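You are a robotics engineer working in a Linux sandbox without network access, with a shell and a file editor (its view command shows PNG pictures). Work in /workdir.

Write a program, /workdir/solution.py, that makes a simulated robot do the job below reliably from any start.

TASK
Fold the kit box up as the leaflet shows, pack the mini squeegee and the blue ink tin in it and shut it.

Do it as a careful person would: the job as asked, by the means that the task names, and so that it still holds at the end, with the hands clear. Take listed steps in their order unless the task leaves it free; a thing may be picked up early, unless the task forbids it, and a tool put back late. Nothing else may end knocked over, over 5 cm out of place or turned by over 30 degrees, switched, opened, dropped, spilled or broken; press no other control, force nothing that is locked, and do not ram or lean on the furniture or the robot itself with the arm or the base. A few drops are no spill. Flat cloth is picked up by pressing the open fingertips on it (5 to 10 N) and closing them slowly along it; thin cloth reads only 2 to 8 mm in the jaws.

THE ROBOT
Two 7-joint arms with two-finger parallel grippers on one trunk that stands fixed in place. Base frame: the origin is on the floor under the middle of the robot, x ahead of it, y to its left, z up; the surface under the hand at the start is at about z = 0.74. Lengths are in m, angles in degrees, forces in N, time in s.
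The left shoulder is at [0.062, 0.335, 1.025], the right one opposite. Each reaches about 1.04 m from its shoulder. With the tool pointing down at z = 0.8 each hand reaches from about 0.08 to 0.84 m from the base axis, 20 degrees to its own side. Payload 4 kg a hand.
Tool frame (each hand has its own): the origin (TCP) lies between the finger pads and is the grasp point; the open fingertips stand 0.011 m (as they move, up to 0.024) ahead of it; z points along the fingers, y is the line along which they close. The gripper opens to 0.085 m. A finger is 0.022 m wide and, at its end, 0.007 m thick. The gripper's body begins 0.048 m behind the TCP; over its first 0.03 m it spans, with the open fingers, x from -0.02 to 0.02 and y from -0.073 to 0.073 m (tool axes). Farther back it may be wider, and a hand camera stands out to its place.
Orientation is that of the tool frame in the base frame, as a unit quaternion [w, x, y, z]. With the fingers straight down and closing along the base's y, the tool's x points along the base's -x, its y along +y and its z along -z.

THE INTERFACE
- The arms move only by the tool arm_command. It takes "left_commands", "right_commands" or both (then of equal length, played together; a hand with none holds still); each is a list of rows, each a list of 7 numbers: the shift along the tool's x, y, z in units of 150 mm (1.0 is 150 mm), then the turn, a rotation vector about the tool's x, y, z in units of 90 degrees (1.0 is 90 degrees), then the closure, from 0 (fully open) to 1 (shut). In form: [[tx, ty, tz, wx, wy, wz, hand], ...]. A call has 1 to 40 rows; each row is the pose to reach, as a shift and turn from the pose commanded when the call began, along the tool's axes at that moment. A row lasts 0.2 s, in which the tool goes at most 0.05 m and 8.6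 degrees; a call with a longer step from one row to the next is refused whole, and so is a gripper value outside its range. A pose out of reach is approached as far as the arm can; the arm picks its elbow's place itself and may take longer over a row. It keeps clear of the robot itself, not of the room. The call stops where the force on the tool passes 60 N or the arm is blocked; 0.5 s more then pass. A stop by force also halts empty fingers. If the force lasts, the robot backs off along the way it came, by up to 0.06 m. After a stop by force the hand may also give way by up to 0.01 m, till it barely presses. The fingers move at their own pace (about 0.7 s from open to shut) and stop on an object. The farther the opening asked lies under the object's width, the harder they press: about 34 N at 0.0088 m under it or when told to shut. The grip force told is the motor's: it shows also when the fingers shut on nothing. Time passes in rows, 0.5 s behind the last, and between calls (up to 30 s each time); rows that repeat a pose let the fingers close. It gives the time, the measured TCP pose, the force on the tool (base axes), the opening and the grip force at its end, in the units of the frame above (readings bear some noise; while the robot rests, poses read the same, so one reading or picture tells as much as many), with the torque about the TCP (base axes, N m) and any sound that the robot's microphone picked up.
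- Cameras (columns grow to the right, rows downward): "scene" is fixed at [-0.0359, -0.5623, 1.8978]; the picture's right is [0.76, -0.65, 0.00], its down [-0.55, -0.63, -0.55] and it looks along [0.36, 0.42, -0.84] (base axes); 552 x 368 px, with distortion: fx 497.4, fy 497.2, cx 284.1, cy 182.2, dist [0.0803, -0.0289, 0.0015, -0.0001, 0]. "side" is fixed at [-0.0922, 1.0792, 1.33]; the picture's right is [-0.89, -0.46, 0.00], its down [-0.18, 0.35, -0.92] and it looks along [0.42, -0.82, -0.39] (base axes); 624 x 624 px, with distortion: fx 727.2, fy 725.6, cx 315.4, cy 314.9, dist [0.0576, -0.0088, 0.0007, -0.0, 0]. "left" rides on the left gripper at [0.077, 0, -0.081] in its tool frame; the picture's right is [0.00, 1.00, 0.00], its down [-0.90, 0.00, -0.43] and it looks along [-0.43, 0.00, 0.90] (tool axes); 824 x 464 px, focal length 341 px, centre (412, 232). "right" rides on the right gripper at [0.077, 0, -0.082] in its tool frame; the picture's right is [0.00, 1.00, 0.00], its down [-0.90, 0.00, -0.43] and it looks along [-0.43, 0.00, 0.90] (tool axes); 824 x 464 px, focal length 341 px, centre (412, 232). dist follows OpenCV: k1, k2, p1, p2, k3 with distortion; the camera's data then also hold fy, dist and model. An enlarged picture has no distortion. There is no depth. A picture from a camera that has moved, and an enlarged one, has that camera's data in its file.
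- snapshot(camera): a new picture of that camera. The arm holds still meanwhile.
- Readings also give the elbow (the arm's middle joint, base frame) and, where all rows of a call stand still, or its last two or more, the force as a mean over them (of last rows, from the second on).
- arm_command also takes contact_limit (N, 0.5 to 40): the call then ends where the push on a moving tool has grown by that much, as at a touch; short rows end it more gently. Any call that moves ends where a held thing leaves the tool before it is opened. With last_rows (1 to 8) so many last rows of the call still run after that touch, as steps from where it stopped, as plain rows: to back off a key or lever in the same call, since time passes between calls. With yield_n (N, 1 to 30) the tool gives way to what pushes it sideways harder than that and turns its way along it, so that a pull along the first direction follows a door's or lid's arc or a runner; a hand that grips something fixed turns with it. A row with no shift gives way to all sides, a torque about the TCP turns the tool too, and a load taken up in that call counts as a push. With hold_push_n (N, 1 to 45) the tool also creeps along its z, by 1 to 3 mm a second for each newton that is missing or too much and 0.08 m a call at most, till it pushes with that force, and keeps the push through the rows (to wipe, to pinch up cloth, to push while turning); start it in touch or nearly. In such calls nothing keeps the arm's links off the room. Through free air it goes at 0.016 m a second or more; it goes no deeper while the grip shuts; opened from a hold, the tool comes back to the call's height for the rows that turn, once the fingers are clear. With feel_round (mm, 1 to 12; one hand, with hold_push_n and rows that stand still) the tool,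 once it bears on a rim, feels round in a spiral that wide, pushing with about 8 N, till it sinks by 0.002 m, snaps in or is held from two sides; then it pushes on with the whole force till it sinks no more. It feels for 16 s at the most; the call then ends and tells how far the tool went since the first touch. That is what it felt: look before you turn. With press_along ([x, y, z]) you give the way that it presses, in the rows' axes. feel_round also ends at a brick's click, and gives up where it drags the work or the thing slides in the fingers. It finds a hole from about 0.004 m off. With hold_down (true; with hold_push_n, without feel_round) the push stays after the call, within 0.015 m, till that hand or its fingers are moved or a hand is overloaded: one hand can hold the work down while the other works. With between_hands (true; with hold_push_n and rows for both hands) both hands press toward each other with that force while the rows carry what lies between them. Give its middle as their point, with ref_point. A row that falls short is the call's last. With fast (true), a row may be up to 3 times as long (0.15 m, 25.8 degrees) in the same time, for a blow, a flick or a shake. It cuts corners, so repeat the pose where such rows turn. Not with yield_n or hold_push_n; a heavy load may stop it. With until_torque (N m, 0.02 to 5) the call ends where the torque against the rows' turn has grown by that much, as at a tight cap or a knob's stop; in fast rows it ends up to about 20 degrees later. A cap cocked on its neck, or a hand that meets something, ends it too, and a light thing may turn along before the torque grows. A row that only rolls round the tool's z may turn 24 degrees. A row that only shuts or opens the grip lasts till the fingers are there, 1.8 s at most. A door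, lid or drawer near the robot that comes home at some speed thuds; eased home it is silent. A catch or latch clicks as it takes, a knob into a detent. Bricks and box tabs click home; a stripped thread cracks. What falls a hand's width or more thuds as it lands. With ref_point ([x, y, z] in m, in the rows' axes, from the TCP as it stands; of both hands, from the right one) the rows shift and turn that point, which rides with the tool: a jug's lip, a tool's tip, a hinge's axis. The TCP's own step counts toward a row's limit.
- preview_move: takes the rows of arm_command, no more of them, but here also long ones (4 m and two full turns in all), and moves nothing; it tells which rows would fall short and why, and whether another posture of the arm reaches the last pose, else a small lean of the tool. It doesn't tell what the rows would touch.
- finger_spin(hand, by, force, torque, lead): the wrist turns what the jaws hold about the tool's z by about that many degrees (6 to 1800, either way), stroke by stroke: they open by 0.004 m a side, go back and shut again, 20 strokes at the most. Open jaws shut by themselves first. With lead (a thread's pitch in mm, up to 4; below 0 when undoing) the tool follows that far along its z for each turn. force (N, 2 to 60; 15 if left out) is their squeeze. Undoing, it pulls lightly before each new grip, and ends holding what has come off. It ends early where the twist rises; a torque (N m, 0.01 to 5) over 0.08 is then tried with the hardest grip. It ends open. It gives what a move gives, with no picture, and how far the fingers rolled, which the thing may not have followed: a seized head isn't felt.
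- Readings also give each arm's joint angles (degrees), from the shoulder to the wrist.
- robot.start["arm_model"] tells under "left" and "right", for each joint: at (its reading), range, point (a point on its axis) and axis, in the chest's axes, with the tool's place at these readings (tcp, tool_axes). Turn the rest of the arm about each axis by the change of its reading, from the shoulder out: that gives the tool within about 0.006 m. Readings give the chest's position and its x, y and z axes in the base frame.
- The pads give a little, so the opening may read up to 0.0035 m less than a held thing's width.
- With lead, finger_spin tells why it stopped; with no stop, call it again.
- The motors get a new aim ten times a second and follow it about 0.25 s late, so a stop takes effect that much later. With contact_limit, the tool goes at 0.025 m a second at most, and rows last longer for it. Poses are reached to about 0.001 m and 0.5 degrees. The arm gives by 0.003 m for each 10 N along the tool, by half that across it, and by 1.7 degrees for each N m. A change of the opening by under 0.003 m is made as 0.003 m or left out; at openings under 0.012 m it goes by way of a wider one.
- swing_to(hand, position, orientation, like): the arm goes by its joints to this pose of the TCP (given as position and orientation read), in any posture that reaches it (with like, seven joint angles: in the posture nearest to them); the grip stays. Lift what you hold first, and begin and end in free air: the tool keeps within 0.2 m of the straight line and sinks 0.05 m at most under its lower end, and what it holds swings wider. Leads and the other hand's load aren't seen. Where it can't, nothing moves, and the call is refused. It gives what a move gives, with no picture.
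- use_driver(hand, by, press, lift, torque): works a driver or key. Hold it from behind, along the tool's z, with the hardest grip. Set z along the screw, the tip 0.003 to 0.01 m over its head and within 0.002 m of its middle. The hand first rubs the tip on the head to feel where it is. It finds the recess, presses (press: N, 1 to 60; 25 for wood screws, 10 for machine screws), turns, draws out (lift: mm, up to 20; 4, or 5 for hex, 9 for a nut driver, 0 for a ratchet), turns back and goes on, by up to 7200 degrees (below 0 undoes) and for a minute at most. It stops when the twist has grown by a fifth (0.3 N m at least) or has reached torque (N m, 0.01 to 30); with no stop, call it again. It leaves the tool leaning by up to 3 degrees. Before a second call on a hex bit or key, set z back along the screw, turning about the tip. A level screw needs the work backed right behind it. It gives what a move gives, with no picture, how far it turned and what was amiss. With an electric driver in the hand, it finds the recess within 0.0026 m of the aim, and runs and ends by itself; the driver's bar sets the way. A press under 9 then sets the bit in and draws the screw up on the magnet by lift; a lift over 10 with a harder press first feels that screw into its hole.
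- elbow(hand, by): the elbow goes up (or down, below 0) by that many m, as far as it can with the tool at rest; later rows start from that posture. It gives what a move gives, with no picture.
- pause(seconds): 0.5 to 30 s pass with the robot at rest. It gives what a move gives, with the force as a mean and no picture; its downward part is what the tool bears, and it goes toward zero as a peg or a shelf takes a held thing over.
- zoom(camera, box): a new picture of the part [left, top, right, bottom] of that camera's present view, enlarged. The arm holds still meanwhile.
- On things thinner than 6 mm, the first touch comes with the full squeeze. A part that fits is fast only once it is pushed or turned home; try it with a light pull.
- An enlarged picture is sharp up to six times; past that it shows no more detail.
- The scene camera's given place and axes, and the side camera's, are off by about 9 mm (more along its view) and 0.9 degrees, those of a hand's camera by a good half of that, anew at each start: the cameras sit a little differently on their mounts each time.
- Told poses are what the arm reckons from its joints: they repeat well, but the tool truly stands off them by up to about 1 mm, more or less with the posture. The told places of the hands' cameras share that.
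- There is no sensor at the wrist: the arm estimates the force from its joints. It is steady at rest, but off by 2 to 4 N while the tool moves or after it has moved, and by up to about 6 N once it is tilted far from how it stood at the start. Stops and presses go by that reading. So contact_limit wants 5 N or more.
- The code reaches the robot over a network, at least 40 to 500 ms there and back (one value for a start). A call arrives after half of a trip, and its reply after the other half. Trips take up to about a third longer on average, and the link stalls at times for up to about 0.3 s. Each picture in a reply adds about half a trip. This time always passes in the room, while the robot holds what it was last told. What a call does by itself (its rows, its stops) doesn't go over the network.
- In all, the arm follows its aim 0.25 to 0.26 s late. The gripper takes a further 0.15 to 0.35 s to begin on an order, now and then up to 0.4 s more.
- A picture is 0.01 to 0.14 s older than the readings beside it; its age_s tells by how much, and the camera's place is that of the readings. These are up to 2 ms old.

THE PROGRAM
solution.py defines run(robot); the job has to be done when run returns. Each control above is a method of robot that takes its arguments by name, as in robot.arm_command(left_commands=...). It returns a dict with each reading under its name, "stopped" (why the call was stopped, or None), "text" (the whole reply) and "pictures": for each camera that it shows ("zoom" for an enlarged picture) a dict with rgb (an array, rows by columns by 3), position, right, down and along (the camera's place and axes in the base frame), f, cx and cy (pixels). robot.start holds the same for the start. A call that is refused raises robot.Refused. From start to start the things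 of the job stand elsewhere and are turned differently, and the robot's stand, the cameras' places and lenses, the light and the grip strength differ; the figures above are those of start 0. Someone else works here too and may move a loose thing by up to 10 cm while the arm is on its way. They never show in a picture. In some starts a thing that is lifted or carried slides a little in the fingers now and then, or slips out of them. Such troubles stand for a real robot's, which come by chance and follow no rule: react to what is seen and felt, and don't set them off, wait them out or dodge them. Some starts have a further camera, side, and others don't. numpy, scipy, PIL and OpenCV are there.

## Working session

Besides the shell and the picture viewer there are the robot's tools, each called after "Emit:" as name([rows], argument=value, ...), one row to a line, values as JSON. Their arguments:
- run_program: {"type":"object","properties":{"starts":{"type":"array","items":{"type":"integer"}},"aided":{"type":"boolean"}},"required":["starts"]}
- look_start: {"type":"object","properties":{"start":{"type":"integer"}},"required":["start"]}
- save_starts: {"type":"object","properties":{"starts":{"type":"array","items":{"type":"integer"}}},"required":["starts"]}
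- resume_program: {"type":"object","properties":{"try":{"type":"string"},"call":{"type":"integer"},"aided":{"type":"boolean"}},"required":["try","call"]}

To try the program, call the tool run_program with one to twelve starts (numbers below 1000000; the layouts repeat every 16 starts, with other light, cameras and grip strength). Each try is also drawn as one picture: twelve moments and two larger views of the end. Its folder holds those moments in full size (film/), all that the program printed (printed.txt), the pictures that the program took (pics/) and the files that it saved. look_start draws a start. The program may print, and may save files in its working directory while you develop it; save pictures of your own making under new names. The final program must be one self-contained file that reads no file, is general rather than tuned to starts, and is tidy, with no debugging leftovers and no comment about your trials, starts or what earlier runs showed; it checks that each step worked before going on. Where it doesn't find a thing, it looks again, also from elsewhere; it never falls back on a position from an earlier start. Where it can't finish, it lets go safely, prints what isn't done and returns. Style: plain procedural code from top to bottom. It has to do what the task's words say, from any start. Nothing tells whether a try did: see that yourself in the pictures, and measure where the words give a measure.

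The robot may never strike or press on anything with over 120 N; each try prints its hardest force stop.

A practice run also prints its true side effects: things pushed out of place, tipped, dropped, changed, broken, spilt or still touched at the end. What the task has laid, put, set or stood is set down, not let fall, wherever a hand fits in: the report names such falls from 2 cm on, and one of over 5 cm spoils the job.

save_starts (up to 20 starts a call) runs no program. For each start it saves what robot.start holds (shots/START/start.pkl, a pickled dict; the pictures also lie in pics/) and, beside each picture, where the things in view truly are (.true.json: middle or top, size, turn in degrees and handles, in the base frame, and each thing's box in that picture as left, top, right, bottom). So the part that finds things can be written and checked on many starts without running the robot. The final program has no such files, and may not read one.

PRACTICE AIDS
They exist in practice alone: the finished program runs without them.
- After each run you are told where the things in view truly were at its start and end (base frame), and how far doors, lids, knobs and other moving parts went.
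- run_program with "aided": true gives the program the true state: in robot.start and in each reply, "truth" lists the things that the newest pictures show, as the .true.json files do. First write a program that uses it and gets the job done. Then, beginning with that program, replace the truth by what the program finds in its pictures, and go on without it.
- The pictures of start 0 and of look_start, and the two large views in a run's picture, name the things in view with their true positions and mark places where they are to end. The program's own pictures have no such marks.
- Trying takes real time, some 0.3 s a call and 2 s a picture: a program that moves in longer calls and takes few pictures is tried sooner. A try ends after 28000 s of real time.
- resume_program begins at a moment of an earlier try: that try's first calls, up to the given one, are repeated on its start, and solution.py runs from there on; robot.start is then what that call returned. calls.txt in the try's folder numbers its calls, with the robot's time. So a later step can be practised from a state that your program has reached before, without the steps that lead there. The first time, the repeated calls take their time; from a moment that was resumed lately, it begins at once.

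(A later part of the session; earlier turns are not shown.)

```bash
cd /workdir && cat src/p1_model.py src/p2_move.py
```

```text
"""Fold the kit box, pack the mini squeegee and the blue ink tin, and shut the lid.

Lengths are in mm, angles in degrees, forces in N. Most moves are given in the box's frame:
u across the box and away from the robot, v from the front wall toward the lid, w up from the
table. The frame is mirrored where the lid lies to the right, so the same moves serve both ways.
"""
import re
from types import SimpleNamespace

import cv2
import numpy as np
from scipy.ndimage import map_coordinates
from scipy.optimize import least_squares
from scipy.spatial.transform import Rotation

TABLE = 740.0
HANDS = ('left', 'right')
SQUEEGEE, TIN = 'mini squeegee', 'blue ink tin'
ITEMS = {SQUEEGEE: (90, 42, 16), TIN: (52, 52, 17)}
UP = np.array([0.0, 0.0, 1.0])
S = SimpleNamespace()


class GiveUp(Exception):
    pass


def cos(angle):
    return np.cos(np.radians(angle))


def sin(angle):
    return np.sin(np.radians(angle))


def unit(vector):
    vector = np.asarray(vector, float)
    return vector / np.maximum(np.linalg.norm(vector, axis=-1, keepdims=True), 1e-9)


def heading(azimuth):
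    return np.array([cos(azimuth), sin(azimuth)])


def turn(axis, angle):
    return Rotation.from_rotvec(unit(axis) * np.radians(angle)).as_matrix()


# ---------------------------------------------------------------- the box

def band(half, v0, v1):
    return [(-half, v0), (half, v0), (half, v1), (-half, v1)]


def box_panels():
    """Each panel of the flat blank: its parent, a point of its crease, its way out, its outline."""
    tabs = [(80.3, -192.8), (63, -192.8), (63, -195.8), (31, -195.8), (31, -192.8)]
    panels = {
        'base': (None, (0, 0), (1, 0), band(86.4, -71.6, 71.6)),
        'front': ('base', (0, -71.6), (0, -1), band(86.5, -71.6, -129.9)),
        'top': ('front', (0, -129.9), (0, -1), band(85.5, -129.9, -136.6)),
        'inner': ('top', (0, -136.6), (0, -1),
                  [(-85, -136.6), (85, -136.6)] + tabs + [(-u, v) for u, v in tabs[::-1]]),
        'back': ('base', (0, 71.6), (0, 1), band(85.8, 71.6, 129.6)),
        'lid': ('back', (0, 129.6), (0, 1), band(82, 129.6, 262.6)),
        'flap': ('lid', (0, 262.6), (0, 1), [(-77.3, 262.6), (77.3, 262.6), (65, 312), (-65, 312)]),
    }
    side = [(86.4, -68.3), (144.3, -68.3), (144.3, 68.3), (86.4, 68.3)]
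    ear = [(89, 68.3), (142.6, 68.3), (142.6, 108), (132.5, 127.8), (89, 127.8)]
    wing = [(82, 134.5), (91, 137), (102, 144.5), (113, 156.5), (122.5, 171.5), (131.6, 191), (131.6, 236.5), (82, 255.8)]
    for s in (-1, 1):
        panels['side', s] = ('base', (s * 86.4, 0), (s, 0), [(s * u, v) for u, v in side])
        panels['wing', s] = ('lid', (s * 82, 0), (s, 0), [(s * u, v) for u, v in wing])
        for t in (-1, 1):
            panels['ear', s, t] = (('side', s), (0, t * 68.3), (0, t), [(s * u, t * v) for u, v in ear])
    return panels


PANELS = box_panels()


def outline_samples():
    """Points along all panel edges in the middle of the card: panel numbers, points, directions."""
    owners, points, ways = [], [], []
    for number, (_, _, _, outline) in enumerate(PANELS.values()):
        corners = np.array([(u, v, 1.5) for u, v in outline])
        for a, b in zip(corners, np.roll(corners, -1, 0)):
            count = int(np.linalg.norm(b - a) / 6)
            for k in range(count):
                owners.append(number)
                points.append(a + (b - a) * (k + 0.5) / count)
                ways.append(unit(b - a))
    return np.array(owners), np.array(points), np.array(ways)


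OWNERS, SAMPLES, WAYS = outline_samples()


def box_axes(box):
    return turn(UP, box['yaw']) @ np.diag([1, box['mirror'], 1])


def panel_places(box):
    """For each panel, the turn and shift from the flat blank to the base frame."""
    places = {None: (box_axes(box), np.array([box['x'], box['y'], TABLE]))}
    for name, (parent, crease, out, _) in PANELS.items():
        axes, origin = places[parent]
        if box.get(name):
            fold, pivot = turn([out[1], -out[0], 0], box[name]), np.array([*crease, 1.5])
            axes, origin = axes @ fold, axes @ (pivot - fold @ pivot) + origin
        places[name] = (axes, origin)
    return [places[name] for name in PANELS]


def placed(box, owners, points):
    axes, origins = map(np.array, zip(*panel_places(box)))
    return np.einsum('nij,nj->ni', axes[owners], points) + origins[owners]


def panel_faces(box):
    """Both faces of every panel as polygons in the base frame."""
    return [np.array([(u, v, w) for u, v in panel[3]]) @ axes.T + origin
            for panel, (axes, origin) in zip(PANELS.values(), panel_places(box)) for w in (0, 1.5, 3)]


def to_base(point):
    return box_axes(S.box) @ point + [S.box['x'], S.box['y'], TABLE]


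def to_box(point):
    return box_axes(S.box).T @ (point - np.array([S.box['x'], S.box['y'], TABLE]))


# ---------------------------------------------------------------- moving
# A pose is (TCP position, tool axes, opening).

def note(reply):
    S.reply = reply
    S.clicks += sum(line.count('click') for line in reply['text'].splitlines() if 'heard' in line)


def tool(hand):
    w, x, y, z = S.reply[hand + '_orientation']
    return 1000 * np.array(S.reply[hand + '_position']), Rotation.from_quat([x, y, z, w]).as_matrix()


def opening(hand):
    return 1000 * S.reply[hand + '_gripper_width']


def force(hand):
    return box_axes(S.box).T @ S.reply[hand + '_contact_force']


def other(hand):
    return 'left' if hand == 'right' else 'right'


def tip_length(width):
    """How far the fingertips stand ahead of the TCP at this opening."""
    return np.sqrt(57 ** 2 - (width / 2 - 5) ** 2) - 33.3


def aim(azimuth, lean_u=0, lean_v=0):
    """Tool axes: the camera toward azimuth (from u toward v), the wrist leaning toward u and v."""
    z = box_axes(S.box) @ -unit([sin(lean_u) / cos(lean_u), sin(lean_v) / cos(lean_v), 1])
    y = unit(np.cross(z, box_axes(S.box) @ [cos(azimuth), sin(azimuth), 0]))
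    return np.c_[np.cross(y, z), y, z]


def tip_offset(axes, width, finger, depth=0, back=0):
    side = np.sign(axes[:, 1] @ box_axes(S.box) @ [*finger, 0])
    return axes @ [0, side * (width / 2 + depth), tip_length(width) - back]


def pose(point, axes, width=0, finger=(0, 0), depth=0, back=0):
    """The pose that puts a fingertip on a point of the box's frame.

    finger picks the finger on that side (the middle between both if left out); the point lies
    depth behind its pad's face and back up the finger.
    """
    return to_base(point) - tip_offset(axes, width, finger, depth, back), axes, width


def fingertip(hand, width=0, finger=(0, 0)):
    position, axes = tool(hand)
    return to_box(position + tip_offset(axes, width, finger))


def upright(x, y, height, azimuth=180, width=85):
    """Fingers straight down, their tips this high over a point of the table."""
    return np.array([x, y, TABLE + height + tip_length(width)]), turn(UP, azimuth) @ np.diag([1, -1, -1]), width


def settle(hand):
    S.aim[hand] = (*tool(hand), S.aim[hand][2])


def shifted(hand, rise=0, width=None):
    position, axes, present = S.aim[hand]
    return position + rise * UP, axes, present if width is None else width


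def small_steps(start, way, step, twist):
    path = []
    for (p0, axes0, _), (p1, axes1, width) in zip([start] + way, way):
        spin = Rotation.from_matrix(axes0.T @ axes1).as_rotvec()
        count = int(np.ceil(max(np.linalg.norm(p1 - p0) / step, np.degrees(np.linalg.norm(spin)) / twist, 1)))
        path += [(p0 + (p1 - p0) * k, axes0 @ Rotation.from_rotvec(spin * k).as_matrix(), width)
                 for k in np.arange(1, count + 1) / count]
    return path


def row(start, goal):
    shift = start[1].T @ (goal[0] - start[0]) / 150
    spin = Rotation.from_matrix(start[1].T @ goal[1]).as_rotvec() / (np.pi / 2)
    return [float(value) for value in (*shift, *spin, np.clip(1 - goal[2] / 85, 0, 1))]


def move(ways, step=40, twist=8, **options):
    """Take each hand through its list of poses. True if a touch or a lost item stopped it.

    A call also ends early where a row falls short or card slips off the fingers; the rest follows.
    """
    for _ in range(16):
        paths = {hand: small_steps(S.aim[hand], way, step, twist) for hand, way in ways.items()}
        count = min(40, max(len(path) for path in paths.values()))
        parts = {hand: (path + path[-1:] * count)[:count] for hand, path in paths.items()}
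        note(S.robot.arm_command(**options, **{
            hand + '_commands': [row(S.aim[hand], goal) for goal in part] for hand, part in parts.items()}))
        stop = S.reply['stopped']
        early = re.search(r'(?:stopped in|out of reach.*?) rows? (\d+)', S.reply['text'])
        done = int(early[1]) if early else count
        for hand, part in parts.items():
            S.aim[hand] = part[done - 1]
            if stop or early or 'hold_push_n' in options:
                settle(hand)
        if stop and 'left the tool' in stop:
            if S.load:
                return True
            done -= 1
        elif stop and 'contact_limit' in options and 'blocked' not in stop:
            return True
        elif stop:
            raise GiveUp(stop)
        if all(len(path) <= done for path in paths.values()):
            return False
        ways = {hand: path[done:] or path[-1:] for hand, path in paths.items()}
    raise GiveUp('a pose stays out of reach')


def touch(hand, goal, limit=6, step=3):
    return move({hand: [goal]}, step, contact_limit=limit)


def wait(seconds):
    note(S.robot.pause(seconds=seconds))


def shoulder(hand):
    return np.array([60.0, 335.0 if hand == 'left' else -335.0])


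def bearing(hand, point):
    x, y = point[:2] - shoulder(hand)
    return np.degrees(np.arctan2(y, x))


def reaching(hand, point):
    """The lean that keeps the wrist within the arm's reach when the fingers are at this point."""
    x, y = point[:2] - shoulder(hand)
    return turn([-y, x, 0], (np.clip(np.hypot(x, y), 280, 670) - np.hypot(x, y)) / 5.5)


def lean_and_roll(hand, goal, wrist=0):
    """Split a pose's axes into a lean and an azimuth, taken within half a turn of that wrist angle."""
    position, axes, _ = goal
    lean = unit(np.cross(-UP, axes[:, 2])) * np.arccos(np.clip(-axes[2, 2], -1, 1))
    x = Rotation.from_rotvec(-lean).apply(axes[:, 0])
    lowest = bearing(hand, position) + (-wrist if hand == 'left' else wrist) - 180
    return lean, (np.degrees(np.arctan2(x[1], x[0])) - lowest) % 360 + lowest


def way_over(hand, goal, height):
    """Up to the height, across while the wrist turns, and down to the goal."""
    start = S.aim[hand]
    a, b = [np.r_[end[0][:2], max(end[0][2], TABLE + height + 24)] for end in (start, goal)]
    lean0, roll0 = lean_and_roll(hand, start, S.reply[hand + '_joint angles'][6])
    lean1, roll1 = lean_and_roll(hand, goal)
    turning = abs(roll1 - roll0) + np.degrees(np.linalg.norm(lean1 - lean0))
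    count = int(np.ceil(max(np.linalg.norm(b - a) / 40, turning / 8, 3)))
    across = [(a + (b - a) * k, Rotation.from_rotvec(lean0 + (lean1 - lean0) * k).as_matrix()
               @ upright(0, 0, 0, roll0 + (roll1 - roll0) * k)[1], goal[2]) for k in np.arange(1, count + 1) / count]
    return [(a, start[1], start[2])] + across + [goal]


def travel(goals, height=130):
    """Go through free air in stages, raising an elbow that has strayed out toward the room's walls."""
    for hand in goals:
        if hand in S.pressing:
            S.pressing.remove(hand)
            move({hand: [shifted(hand, 30)]})
        if np.linalg.norm(tool(hand)[0] - S.aim[hand][0]) > 2.5:
            settle(hand)
    ways = {hand: way_over(hand, goal, height) for hand, goal in goals.items()}
    for first in range(0, max(len(way) for way in ways.values()), 14):
        move({hand: way[first:first + 14] or way[-1:] for hand, way in ways.items()})
        for hand in goals:
            if abs(S.reply[hand + '_elbow'][1]) > 0.45:
                note(S.robot.elbow(hand=hand, by=0.3))


def press_down(hand, push):
    """Bear down where the hand touches, and keep the push while the other hand works."""
    down = [float(value) for value in -S.aim[hand][1].T @ UP]
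    move({hand: [S.aim[hand]] * 5}, hold_push_n=push, hold_down=True, press_along=down)
    S.pressing.add(hand)


def stand_by(hand):
    travel({hand: upright(480, 1.3 * shoulder(hand)[1], 220, 90 if hand == 'left' else -90)})
```

```bash
cd /workdir && cat src/p3_see.py
```

```text
# ---------------------------------------------------------------- seeing

MAP_X, MAP_Y = np.arange(120.0, 860, 4), np.arange(-600.0, 700, 4)
MAP = np.dstack(np.meshgrid(MAP_X, MAP_Y, indexing='ij'))
FINGER_SHAPE = np.array([(100, 265), (190, 265), (275, 350), (412, 400), (412, 464), (150, 464), (100, 360)])


def look(hand):
    """A hand camera's view. Its warmth, log(red / blue), is high on card and low on the table."""
    picture = S.robot.snapshot(camera=hand)['pictures'][hand]
    red, green, blue = cv2.split(cv2.GaussianBlur(picture['rgb'].astype(np.float32), (0, 0), 1) + 4)
    return dict(hand=hand, warmth=np.log(red / blue), redness=np.log(red / green),
                light=np.maximum(red, blue), position=1000 * np.array(picture['position']),
                axes=np.c_[picture['right'], picture['down'], picture['along']],
                f=picture['f'], centre=np.array([picture['cx'], picture['cy']]) - 0.5)


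def project(view, points, mounts=None):
    """Pixels and depths of points. A mount is a camera's shift and turn from its told place."""
    mount = (mounts or S.mounts)[view['hand']]
    local = ((points - view['position']) @ view['axes'] - mount[:3]) \
        @ Rotation.from_rotvec(np.radians(mount[3:])).as_matrix()
    depth = np.maximum(local[..., 2], 1)
    return view['centre'] + view['f'] * local[..., :2] / depth[..., None], depth


def read(image, pixels, outside=np.nan, order=1):
    return map_coordinates(image, [pixels[..., 1], pixels[..., 0]], order=order, cval=outside)


def top_view(view, image, grid, height=0, outside=np.nan):
    """The image's values on a level grid of points."""
    points = np.dstack([grid, np.full(grid.shape[:2], TABLE + height)])
    return read(image, project(view, points)[0], outside)


def learn_card(view):
    """The card's colour in this camera, found by its contrast with the table."""
    middle = MAP[40:140, 60:300]
    warmth, redness = top_view(view, view['warmth'], middle), top_view(view, view['redness'], middle)
    card = abs(warmth - np.nanpercentile(warmth, 25) - 0.8) < 0.2
    if card.sum() < 300:
        return False
    S.card[view['hand']] = dict(warmth=np.median(warmth[card]), redness=np.median(redness[card]))
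    return True


def tint(view, kind):
    return view[kind] - S.card[view['hand']][kind]


def kinds(view):
    """1 where the picture shows card, -1 where it shows the table, 0 elsewhere."""
    warmth = tint(view, 'warmth')
    return ((abs(warmth - 0.13) < 0.3) * 1.0 - (warmth < -0.57)) * (view['light'] > 42)


def silhouette(view, box, mounts=None):
    mask = np.zeros(view['warmth'].shape, np.uint8)
    for face in panel_faces(box):
        corners = np.clip(project(view, face, mounts)[0], -1e5, 1e5)
        cv2.fillPoly(mask, [np.round(8 * corners).astype(np.int32)], 1, shift=3)
    return mask


def silhouette_points(view, box, mounts=None):
    """The model's outer edge in a view: panels, points of the blank, pixels, normals and depths."""
    mask = silhouette(view, box, mounts)
    (pixels, depth), (ahead, _), (above, _) = [
        project(view, placed(box, OWNERS, SAMPLES + step), mounts) for step in (0, WAYS, 1.5 * UP)]
    index = np.tile(np.arange(len(pixels)), 2)
    across = unit(ahead - pixels)[:, ::-1] * [1, -1]
    normal = np.vstack([across, -across])
    face = np.sign(((above - pixels)[index] * normal).sum(1, keepdims=True))
    edge = pixels[index] + face * (above - pixels)[index]
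    bare = np.all([read(mask, edge + k * normal, 1, 0) == 0 for k in (2.5, 4, 6, 9)], 0) & (depth[index] > 40)
    index = index[bare]
    return OWNERS[index], SAMPLES[index] + 1.5 * face[bare] * UP, edge[bare], normal[bare], depth[index]


def agreement(views, box, mounts=None):
    """How many points of the model's outer edge the views bear out, and how many they deny."""
    good = bad = 0
    for view in views:
        _, _, edge, normal, _ = silhouette_points(view, box, mounts)
        inside, outside = read(kinds(view), np.array([edge - 4 * normal, edge + 4 * normal]), 0, 0)
        good += ((inside > 0) & (outside < 0)).sum()
        bad += ((inside < 0) | (outside > 0)).sum()
    return good, bad


def edge_matches(view, box, mounts, reach):
    """Pair points of the model's outer edge with the nearest step from card to table."""
    owners, points, edge, normal, depth = silhouette_points(view, box, mounts)
    steps = np.arange(-reach - 4, reach + 5)
    line = edge[:, None] + steps[:, None] * normal[:, None]
    level, kind = read(tint(view, 'warmth'), line) + 0.38, read(kinds(view), line, 0, 0)
    before, after = level[:, 4:-5], level[:, 5:-4]
    found = (before > 0) & (after <= 0) & (kind[:, :-9] > 0) & (kind[:, 9:] < 0)
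    offset = np.where(found, steps[4:-5] + before / np.maximum(before - after, 1e-6), np.inf)
    offset = offset[np.arange(len(offset)), abs(offset).argmin(1)]
    hit = np.isfinite(offset)
    target = edge[hit] + offset[hit, None] * normal[hit]
    return view, owners[hit], points[hit], target, normal[hit] / np.hypot(0.5, 170 / depth[hit, None])


def fit_box(views, box, calibrate=False):
    """Fit the box's place and its bent creases, and if asked the cameras' mounts, to the views."""
    names = ['x', 'y', 'yaw'] + [name for name in PANELS if box.get(name)]
    prior = np.r_[[box[name] for name in names], np.zeros(12 * calibrate)]
    spread = np.r_[20, 20, 5, [3] * (len(names) - 3), np.tile([3, 3, 4, 0.3, 0.3, 0.3], 2 * calibrate)]

    def unpack(x):
        return {**box, **dict(zip(names, x))}, dict(zip(HANDS, x[-12:].reshape(2, 6))) if calibrate else S.mounts

    def costs(x, matches, scale):
        model, mounts = unpack(x)
        miss = np.concatenate([((project(view, placed(model, owners, points), mounts)[0] - target) * weight).sum(1)
                               for view, owners, points, target, weight in matches])
        return np.r_[np.sign(miss) * scale * np.sqrt(np.log1p((miss / scale) ** 2)), (x - prior) / spread]

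    x = prior
    for reach, scale in ((28, 10), (16, 5), (10, 3), (6, 1.5), (5, 1.5)):
        matches = [edge_matches(view, *unpack(x), reach) for view in views]
        x = least_squares(costs, x, args=(matches, scale), x_scale=spread, max_nfev=12).x
    return unpack(x)


def search_box(views, box, span, yaws):
    """The place, within span of the box's, where its panels best cover the card in the views."""
    images = [cv2.GaussianBlur(np.where(kinds(view) < 0, -3, kinds(view)), (0, 0), 3) for view in views]
    middles = np.array([np.r_[np.mean(panel[3], 0), 1.5] for panel in PANELS.values()])
    inner = (SAMPLES + 10 * unit(middles[OWNERS] - SAMPLES))[::5]
    steps = np.arange(-span, span + 1, 12.0)
    shifts = np.array([(x, y, 0) for x in steps for y in steps])
    best = (-np.inf, box)
    for yaw in yaws:
        points = placed({**box, 'yaw': yaw}, OWNERS[::5], inner) + shifts[:, None]
        score = sum(read(image, project(view, points)[0], 0, 0).sum(1) for view, image in zip(views, images))
        if score.max() > best[0]:
            x, y, _ = shifts[score.argmax()]
            best = (score.max(), {**box, 'x': box['x'] + x, 'y': box['y'] + y, 'yaw': yaw})
    return best[1]


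def convincing(views, box, mounts=None):
    good, bad = agreement(views, box, mounts)
    return good >= 25 and good > 2.5 * bad


def bend_seen(view, box, name, expected):
    """The angle of a crease that suits the view best; the expected one where it can't tell."""
    kind = kinds(view)

    def merit(angle):
        return kind[silhouette(view, {**box, name: angle}) > 0].sum() - 8 * abs(angle - expected)
    return max(range(expected + 20, -50, -4), key=merit)


def locate(hand, expected=None):
    """Look at the box and update its place and the creases in expected, which were just worked."""
    expected = expected or {}
    for _ in range(3):
        view = look(hand)
        start = {**S.box, **expected}
        for search in (False, True):
            box = search_box([view], start, 120, start['yaw'] + np.arange(-30, 31, 5)) if search else start
            for _ in range(2 if expected else 1):
                for name, angle in expected.items():
                    box = {**box, name: bend_seen(view, box, name, angle)}
                box = fit_box([view], box)[0]
            if convincing([view], box):
                S.box = box
                return view
        move({hand: [shifted(hand, 70, 85)]})
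    raise GiveUp('the box is not to be seen where it was')


def sight(name, views, around, span, floor=0):
    """An item's place (x, y, direction of its length) near a point, if a view shows it whole."""
    length, width, height = ITEMS[name]
    step = 1.0 if span < 200 else 2.0
    steps = np.arange(-span, span, step)
    grid = np.dstack(np.meshgrid(steps + around[0], steps + around[1], indexing='ij'))
    best = (24, None)
    for view in views:
        if name == TIN:
            colour = tint(view, 'warmth') < -1.05
        else:
            colour = (tint(view, 'warmth') > 0.05) & (tint(view, 'redness') > 0.14)
        mask = top_view(view, 1.0 * colour * (view['light'] > 30), grid, floor + height / 2, 0) > 0.5
        mask = cv2.morphologyEx(np.uint8(mask & (grid[..., 0] > S.edge)), cv2.MORPH_CLOSE, np.ones((3, 3)))
        for contour in cv2.findContours(mask, cv2.RETR_EXTERNAL, cv2.CHAIN_APPROX_SIMPLE)[0]:
            (column, line), (a, b), angle = cv2.minAreaRect(contour)
            misfit = abs(step * max(a, b) - length) + abs(step * min(a, b) - width)
            if name == SQUEEGEE:
                misfit += 30 * max(0, 0.8 - cv2.contourArea(contour) / max(a * b, 1))
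            if misfit < best[0]:
                best = (misfit, np.r_[grid[0, 0] + step * np.array([line, column]), (90 * (a > b) - angle) % 180])
    return best[1]


def footprint(box, height=0):
    """The map's cells under those panels of the box that reach above this height."""
    mask = np.zeros(MAP.shape[:2], np.uint8)
    for face in panel_faces(box):
        if face[:, 2].max() > TABLE + height:
            cv2.fillPoly(mask, [np.round((face[:, 1::-1] - MAP[0, 0, ::-1]) / 4).astype(np.int32)], 1)
    return mask > 0


def patches(cells, size):
    """Those of the cells that fill squares of this size."""
    return cv2.morphologyEx(np.uint8(cells), cv2.MORPH_OPEN, np.ones((size, size))) > 0


def distance_from(cells):
    return 4 * cv2.distanceTransform(np.uint8(~cells), cv2.DIST_L2, 5)


def at_cell(image, point):
    return float(read(image, (point[None, 1::-1] - MAP[0, 0, ::-1]) / 4, 0)[0])


def map_table(views):
    """Where the bare table shows, and what has been seen at all, past the open fingers."""
    bare, seen = np.zeros((2, *MAP.shape[:2]), bool)
    for view in views:
        fingers = np.zeros(view['warmth'].shape, np.uint8)
        for side in (-1, 1):
            cv2.fillPoly(fingers, [np.int32(FINGER_SHAPE * [side, 1] + [view['centre'][0], 0])], 1)
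        warmth = top_view(view, np.where(fingers, np.nan, tint(view, 'warmth')), MAP)
        bare |= warmth < -0.55
        seen |= np.isfinite(warmth)
    return bare, seen
```

```bash
cd /workdir && cat src/p4_place.py
```

```text
# ---------------------------------------------------------------- finding things and making room

def look_from(hand, x, y, height):
    """A view from above, the camera on the hand's outer side."""
    travel({hand: upright(x, y, height, 90 if hand == 'left' else -90)})
    return look(hand)


def find_blank(views):
    for view in views:
        learn_card(view)
    if len(S.card) < 2:
        return False
    starts = [search_box(views, dict(x=460, y=150, yaw=0, mirror=mirror), 264, np.arange(-90, 90, 6))
              for mirror in (1, -1)]
    fits = [fit_box(views, start, True) for start in starts]
    S.box, mounts = max(fits, key=lambda fit: np.subtract(*agreement(views, *fit)))
    return convincing(views, S.box, mounts)


def survey():
    """Find the blank, the items, the table's edge and what stands behind; calibrate both cameras."""
    travel({'left': upright(490, 380, 300, 90), 'right': upright(490, -350, 300, -90)})
    views = [look('left'), look('right'), look_from('right', 480, -70, 300)]
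    if not find_blank(views):
        views += [look_from('left', 500, 560, 320), look_from('right', 460, 100, 320)]
        if not find_blank(views):
            raise GiveUp('the flat box is not to be seen')

    y = to_base([0, 58, 0])[1]
    close = []
    for spread, height, azimuth in ((210, 190, 0), (190, 140, 90)):
        travel({'left': upright(460, y + spread, height, azimuth),
                'right': upright(460, y - spread, height, -azimuth)}, 190)
        close += [look(hand) for hand in HANDS]
    S.box, S.mounts = fit_box(views + close, S.box, True)
    if not convincing(views + close, S.box):
        raise GiveUp('the flat box has not the shape that the leaflet shows')

    bare, seen = map_table(views + close)
    S.edge = MAP_X[np.argmax(patches(bare, 5)[:, abs(MAP_Y - 100) < 400].mean(1) > 0.3)]
    end = MAP_Y[np.argmax(patches(bare, 5)[abs(MAP_X - S.edge - 250) < 150].mean(0) > 0.5)]
    for name in ITEMS:
        S.items[name] = sight(name, views + close, (480, -50), 480)
    for name in ITEMS:
        if S.items[name] is None:
            search_item(name)
    free = bare | (distance_from(footprint(S.box)) < 10)
    for name, item in S.items.items():
        free |= np.linalg.norm(MAP - item[:2], axis=2) < ITEMS[name][0] / 2 + 20
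    S.room = distance_from(patches(~free, 9) | (MAP < [S.edge, end]).any(2))
    S.clearance = distance_from(patches(seen & ~free & (MAP > [S.edge + 300, end]).all(2), 9))


def work_place():
    """Between the arms, with room for a finger at the table's edge and for a hand at the leaflet."""
    blocked = (S.clearance[:, abs(MAP_Y - 40) < 200] == 0).any(1)
    behind = MAP_X[np.argmax(blocked)] if blocked.any() else MAP_X[-1]
    return {**S.box, 'x': max(S.edge + 175, min(behind - 205, 470)), 'y': 0, 'yaw': 0}


def slide_way(goal):
    """Places of the blank as it turns about its middle on its way to the goal."""
    def middle(box):
        return (box_axes(box) @ [0, 58, 0])[:2] + [box['x'], box['y']]
    a, b = [np.r_[middle(box), box['yaw']] for box in (S.box, goal)]
    way = []
    for x, y, yaw in np.linspace(a, b, int(np.linalg.norm((b - a) * [1, 1, 4]) / 30) + 2):
        x, y = np.array([x, y]) - middle({**goal, 'x': 0, 'y': 0, 'yaw': yaw})
        way.append({**goal, 'x': x, 'y': y, 'yaw': yaw})
    return way


def make_room(boxes):
    """Set aside each item that lies where the blank or the fingers at its edges will be."""
    gap = distance_from(np.any([footprint(box) for box in boxes], 0))
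    for name in (TIN, SQUEEGEE):
        radius = np.hypot(*ITEMS[name][:2]) / 2 if name == SQUEEGEE else ITEMS[name][0] / 2
        for attempt in range(5):
            if at_cell(gap, S.items[name]) > radius + 18:
                break
            if attempt == 4:
                raise GiveUp(f'the {name} stays in the way')
            pick_up(name, 30)
            reach = np.linalg.norm(MAP - shoulder('right'), axis=2)
            apart = np.linalg.norm(MAP - S.items[neighbour(name)][:2], axis=2)
            margin = np.min([gap - radius - 35, 10 * (S.room - radius - 35), S.clearance - 110,
                             apart - 120, reach - 310, 590 - reach], 0)
            cost = np.linalg.norm(MAP - S.items[name][:2], axis=2) + 50 * np.maximum(0, -margin)
            spot = MAP[np.unravel_index(cost.argmin(), cost.shape)]
            put_down(name, spot, bearing('right', spot), 0, 30)


def slide_blank(goal):
    """Draw the flat blank to the work place under two fingertips that keep an even push."""
    for attempt in range(6):
        off = np.array([S.box['x'] - goal['x'], S.box['y'] - goal['y'], 3 * S.box['yaw']])
        if np.linalg.norm(off) < 10 + 3 * attempt:
            return
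        slip = to_box(np.array([goal['x'], goal['y'], TABLE]))[1] / 4
        grips = {S.front: np.array([0, -165 - min(slip, 0), 3]), S.rear: np.array([0, 285 - max(slip, 0), 3])}
        axes = {hand: reaching(hand, to_base(point)) @ aim(90 * np.sign(point[1])) for hand, point in grips.items()}
        travel({hand: pose(point + 110 * UP, axes[hand], 85) for hand, point in grips.items()})
        locate(S.rear)
        travel({hand: pose(point + 12 * UP, axes[hand]) for hand, point in grips.items()}, 100)
        offsets = {}
        for hand, point in grips.items():
            touch(hand, pose(point - 10 * UP, axes[hand]))
            offsets[hand] = S.aim[hand][0] - to_base(point) - 5 * UP
        for box in [S.box] * 2 + slide_way(goal):
            move({hand: [(offsets[hand] + box_axes(box) @ point + [box['x'], box['y'], TABLE], axes[hand], 0)]
                  for hand, point in grips.items()}, 8)
            for hand in grips:
                offsets[hand][2] -= np.clip((23 - force(hand)[2]) / 3.5, -4, 4)
        move({hand: [(tool(hand)[0] + 20 * UP, axes[hand], 0)] for hand in grips})
        S.box = goal
        travel({S.front: over_front(), S.rear: over_back()})
        locate(S.rear)
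    raise GiveUp('the blank does not slide to the work place')


# ---------------------------------------------------------------- handling the items

def search_item(name):
    """Look for an item from above where it was last, then all over the table."""
    places = [(480, -200), (480, -400), (480, 0), (400, -100), (580, -300), (450, 150)]
    if S.items[name] is not None:
        places.insert(0, np.clip(S.items[name][:2] - [0, 40], [450, -450], [550, 150]))
    stand_by('left')
    for x, y in places:
        found = sight(name, [look_from('right', x, y, 280)], (x, y + 100), 400)
        if found is not None:
            S.items[name] = found
            return
    raise GiveUp(f'the {name} is not to be seen')


def neighbour(name):
    return TIN if name == SQUEEGEE else SQUEEGEE


def openness(name):
    """A map of the distance from standing card and from the other item."""
    item, size = S.items[neighbour(name)], np.array(ITEMS[neighbour(name)][:2])
    covered = (abs((MAP - item[:2]) @ turn(UP, item[2])[:2, :2]) < size / 2).all(2)
    return distance_from(footprint(S.box, 15) | covered)


def jaw_room(name, azimuth, space):
    reach = ITEMS[name][1] / 2 + 15
    return min(at_cell(space, S.items[name][:2] + offset * heading(azimuth + 90)) for offset in np.linspace(-reach, reach, 9))


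def wrist_cost(item, azimuth):
    """How badly a turn of the right wrist suits its joint and the camera's distance from the leaflet."""
    twist = abs((azimuth - bearing('right', item) + 180) % 360 - 180)
    return twist / 10 + max(0, twist - 130) + 2 * max(0, 55 - at_cell(S.clearance, item[:2] + 90 * heading(azimuth)))


def grasp_azimuth(name, space):
    item = S.items[name]
    return min([item[2], item[2] + 180] if name == SQUEEGEE else np.arange(0, 360, 15) + S.box['yaw'],
               key=lambda azimuth: wrist_cost(item, azimuth) + 10 * max(0, 30 - jaw_room(name, azimuth, space)))


def grasp(name, space):
    """The pose that puts the open fingertips low on both sides of an item."""
    item, width, azimuth = S.items[name], ITEMS[name][1], grasp_azimuth(name, space)
    axes = reaching('right', item) @ upright(0, 0, 0, azimuth)[1]
    floor = 3 * (at_cell(distance_from(footprint(S.box)), item) < 1)
    tip = np.r_[item[:2], TABLE + floor + 4 + 0.4 * width * abs(axes[2, 1])]
    return tip - tip_length(width) * axes[:, 2], axes, width + np.clip(jaw_room(name, azimuth, space), 14, 26)


def draw_clear(name, space):
    """Draw an item that leaves no room for the jaws into the open, under the shut fingertips."""
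    hand, item = 'right', S.items[name]
    space = np.minimum(np.minimum(space, S.room), 65)
    far, away = max(((far, away) for far in range(10, 46, 5) for away in range(0, 360, 10)),
                    key=lambda way: at_cell(space, item[:2] + way[0] * heading(way[1])) - way[0] / 10)
    azimuth = min(away, away + 180, key=lambda azimuth: wrist_cost(item, azimuth))

    def at(distance, height):
        return upright(*(item[:2] + (7 + distance) * heading(away)), height, azimuth, 0)

    travel({hand: at(0, 60)})
    touch(hand, at(0, 8), 6, 4)
    height = fingertip(hand)[2]
    move({hand: [at(0, height)] * 3 + [at(far + 2, height)]}, 4, hold_push_n=9)
    move({hand: [shifted(hand, 90)]})
    S.items[name] = item + np.r_[far * heading(away), 0]


def pick_up(name, lift):
    """Grip an item across its width with the right hand and raise it."""
    hand, width, space = 'right', ITEMS[name][1], openness(name)
    for _ in range(10):
        item = S.items[name]
        if np.linalg.norm(S.aim['left'][0][:2] - item[:2]) < 380:
            stand_by('left')
        position, axes, wide = grasp(name, space)
        travel({hand: (position + 90 * UP, axes, wide)})
        seen = sight(name, [look(hand)], item, 170)
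        if seen is None:
            search_item(name)
            continue
        S.items[name] = seen
        if np.linalg.norm(seen[:2] - item[:2]) > 15 or name == SQUEEGEE and abs(sin(seen[2] - item[2])) > 0.2:
            continue
        if jaw_room(name, grasp_azimuth(name, space), space) < 14:
            draw_clear(name, space)
            continue
        position, axes, wide = grasp(name, space)
        travel({hand: (position + 22 * UP, axes, wide)}, 90)
        if not touch(hand, (position, axes, wide), 8, 4):
            move({hand: [shifted(hand, 0, width - 10)]})
            S.load = name if abs(opening(hand) - width) < 7 else None
            if S.load and not move({hand: [shifted(hand, lift)]}, 20) and abs(opening(hand) - width) < 7:
                return
            S.load = None
        move({hand: [shifted(hand, 0, wide)]})
        move({hand: [shifted(hand, 90)]})
    raise GiveUp(f'the {name} does not stay in the jaws')


def put_down(name, spot, azimuth, floor, height):
    """Carry the held item to a spot, set it down, and see where it lies. False if it slipped out."""
    hand, width = 'right', ITEMS[name][1]
    position, axes, _ = upright(*spot, floor + 4, azimuth, width)
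    above = (height - floor) * UP
    lost = move({hand: way_over(hand, (position + above, axes, width - 10), height)}, 25, 6) or opening(hand) < width - 7
    if not lost:
        held = sight(name, [look(hand)], spot, 100, height)
        if held is not None and np.linalg.norm(held[:2] - spot) < 35:
            position[:2] += spot - held[:2]
        lost = move({hand: [(position + above, axes, width - 10), (position + 16 * UP, axes, width - 10)]}, 15)
    if not lost:
        touch(hand, (position - 6 * UP, axes, width - 10), 6, 3)
        lost = opening(hand) < width - 7
    S.load = None
    S.items[name] = np.r_[tool(hand)[0][:2], azimuth]
    move({hand: [shifted(hand, 0, width + 12)]})
    move({hand: [shifted(hand, TABLE + 135 - S.aim[hand][0][2])]}, 25)
    seen = sight(name, [look(hand)], S.items[name], 170, floor)
    if seen is None:
        search_item(name)
    else:
        S.items[name] = seen
    return not lost
```

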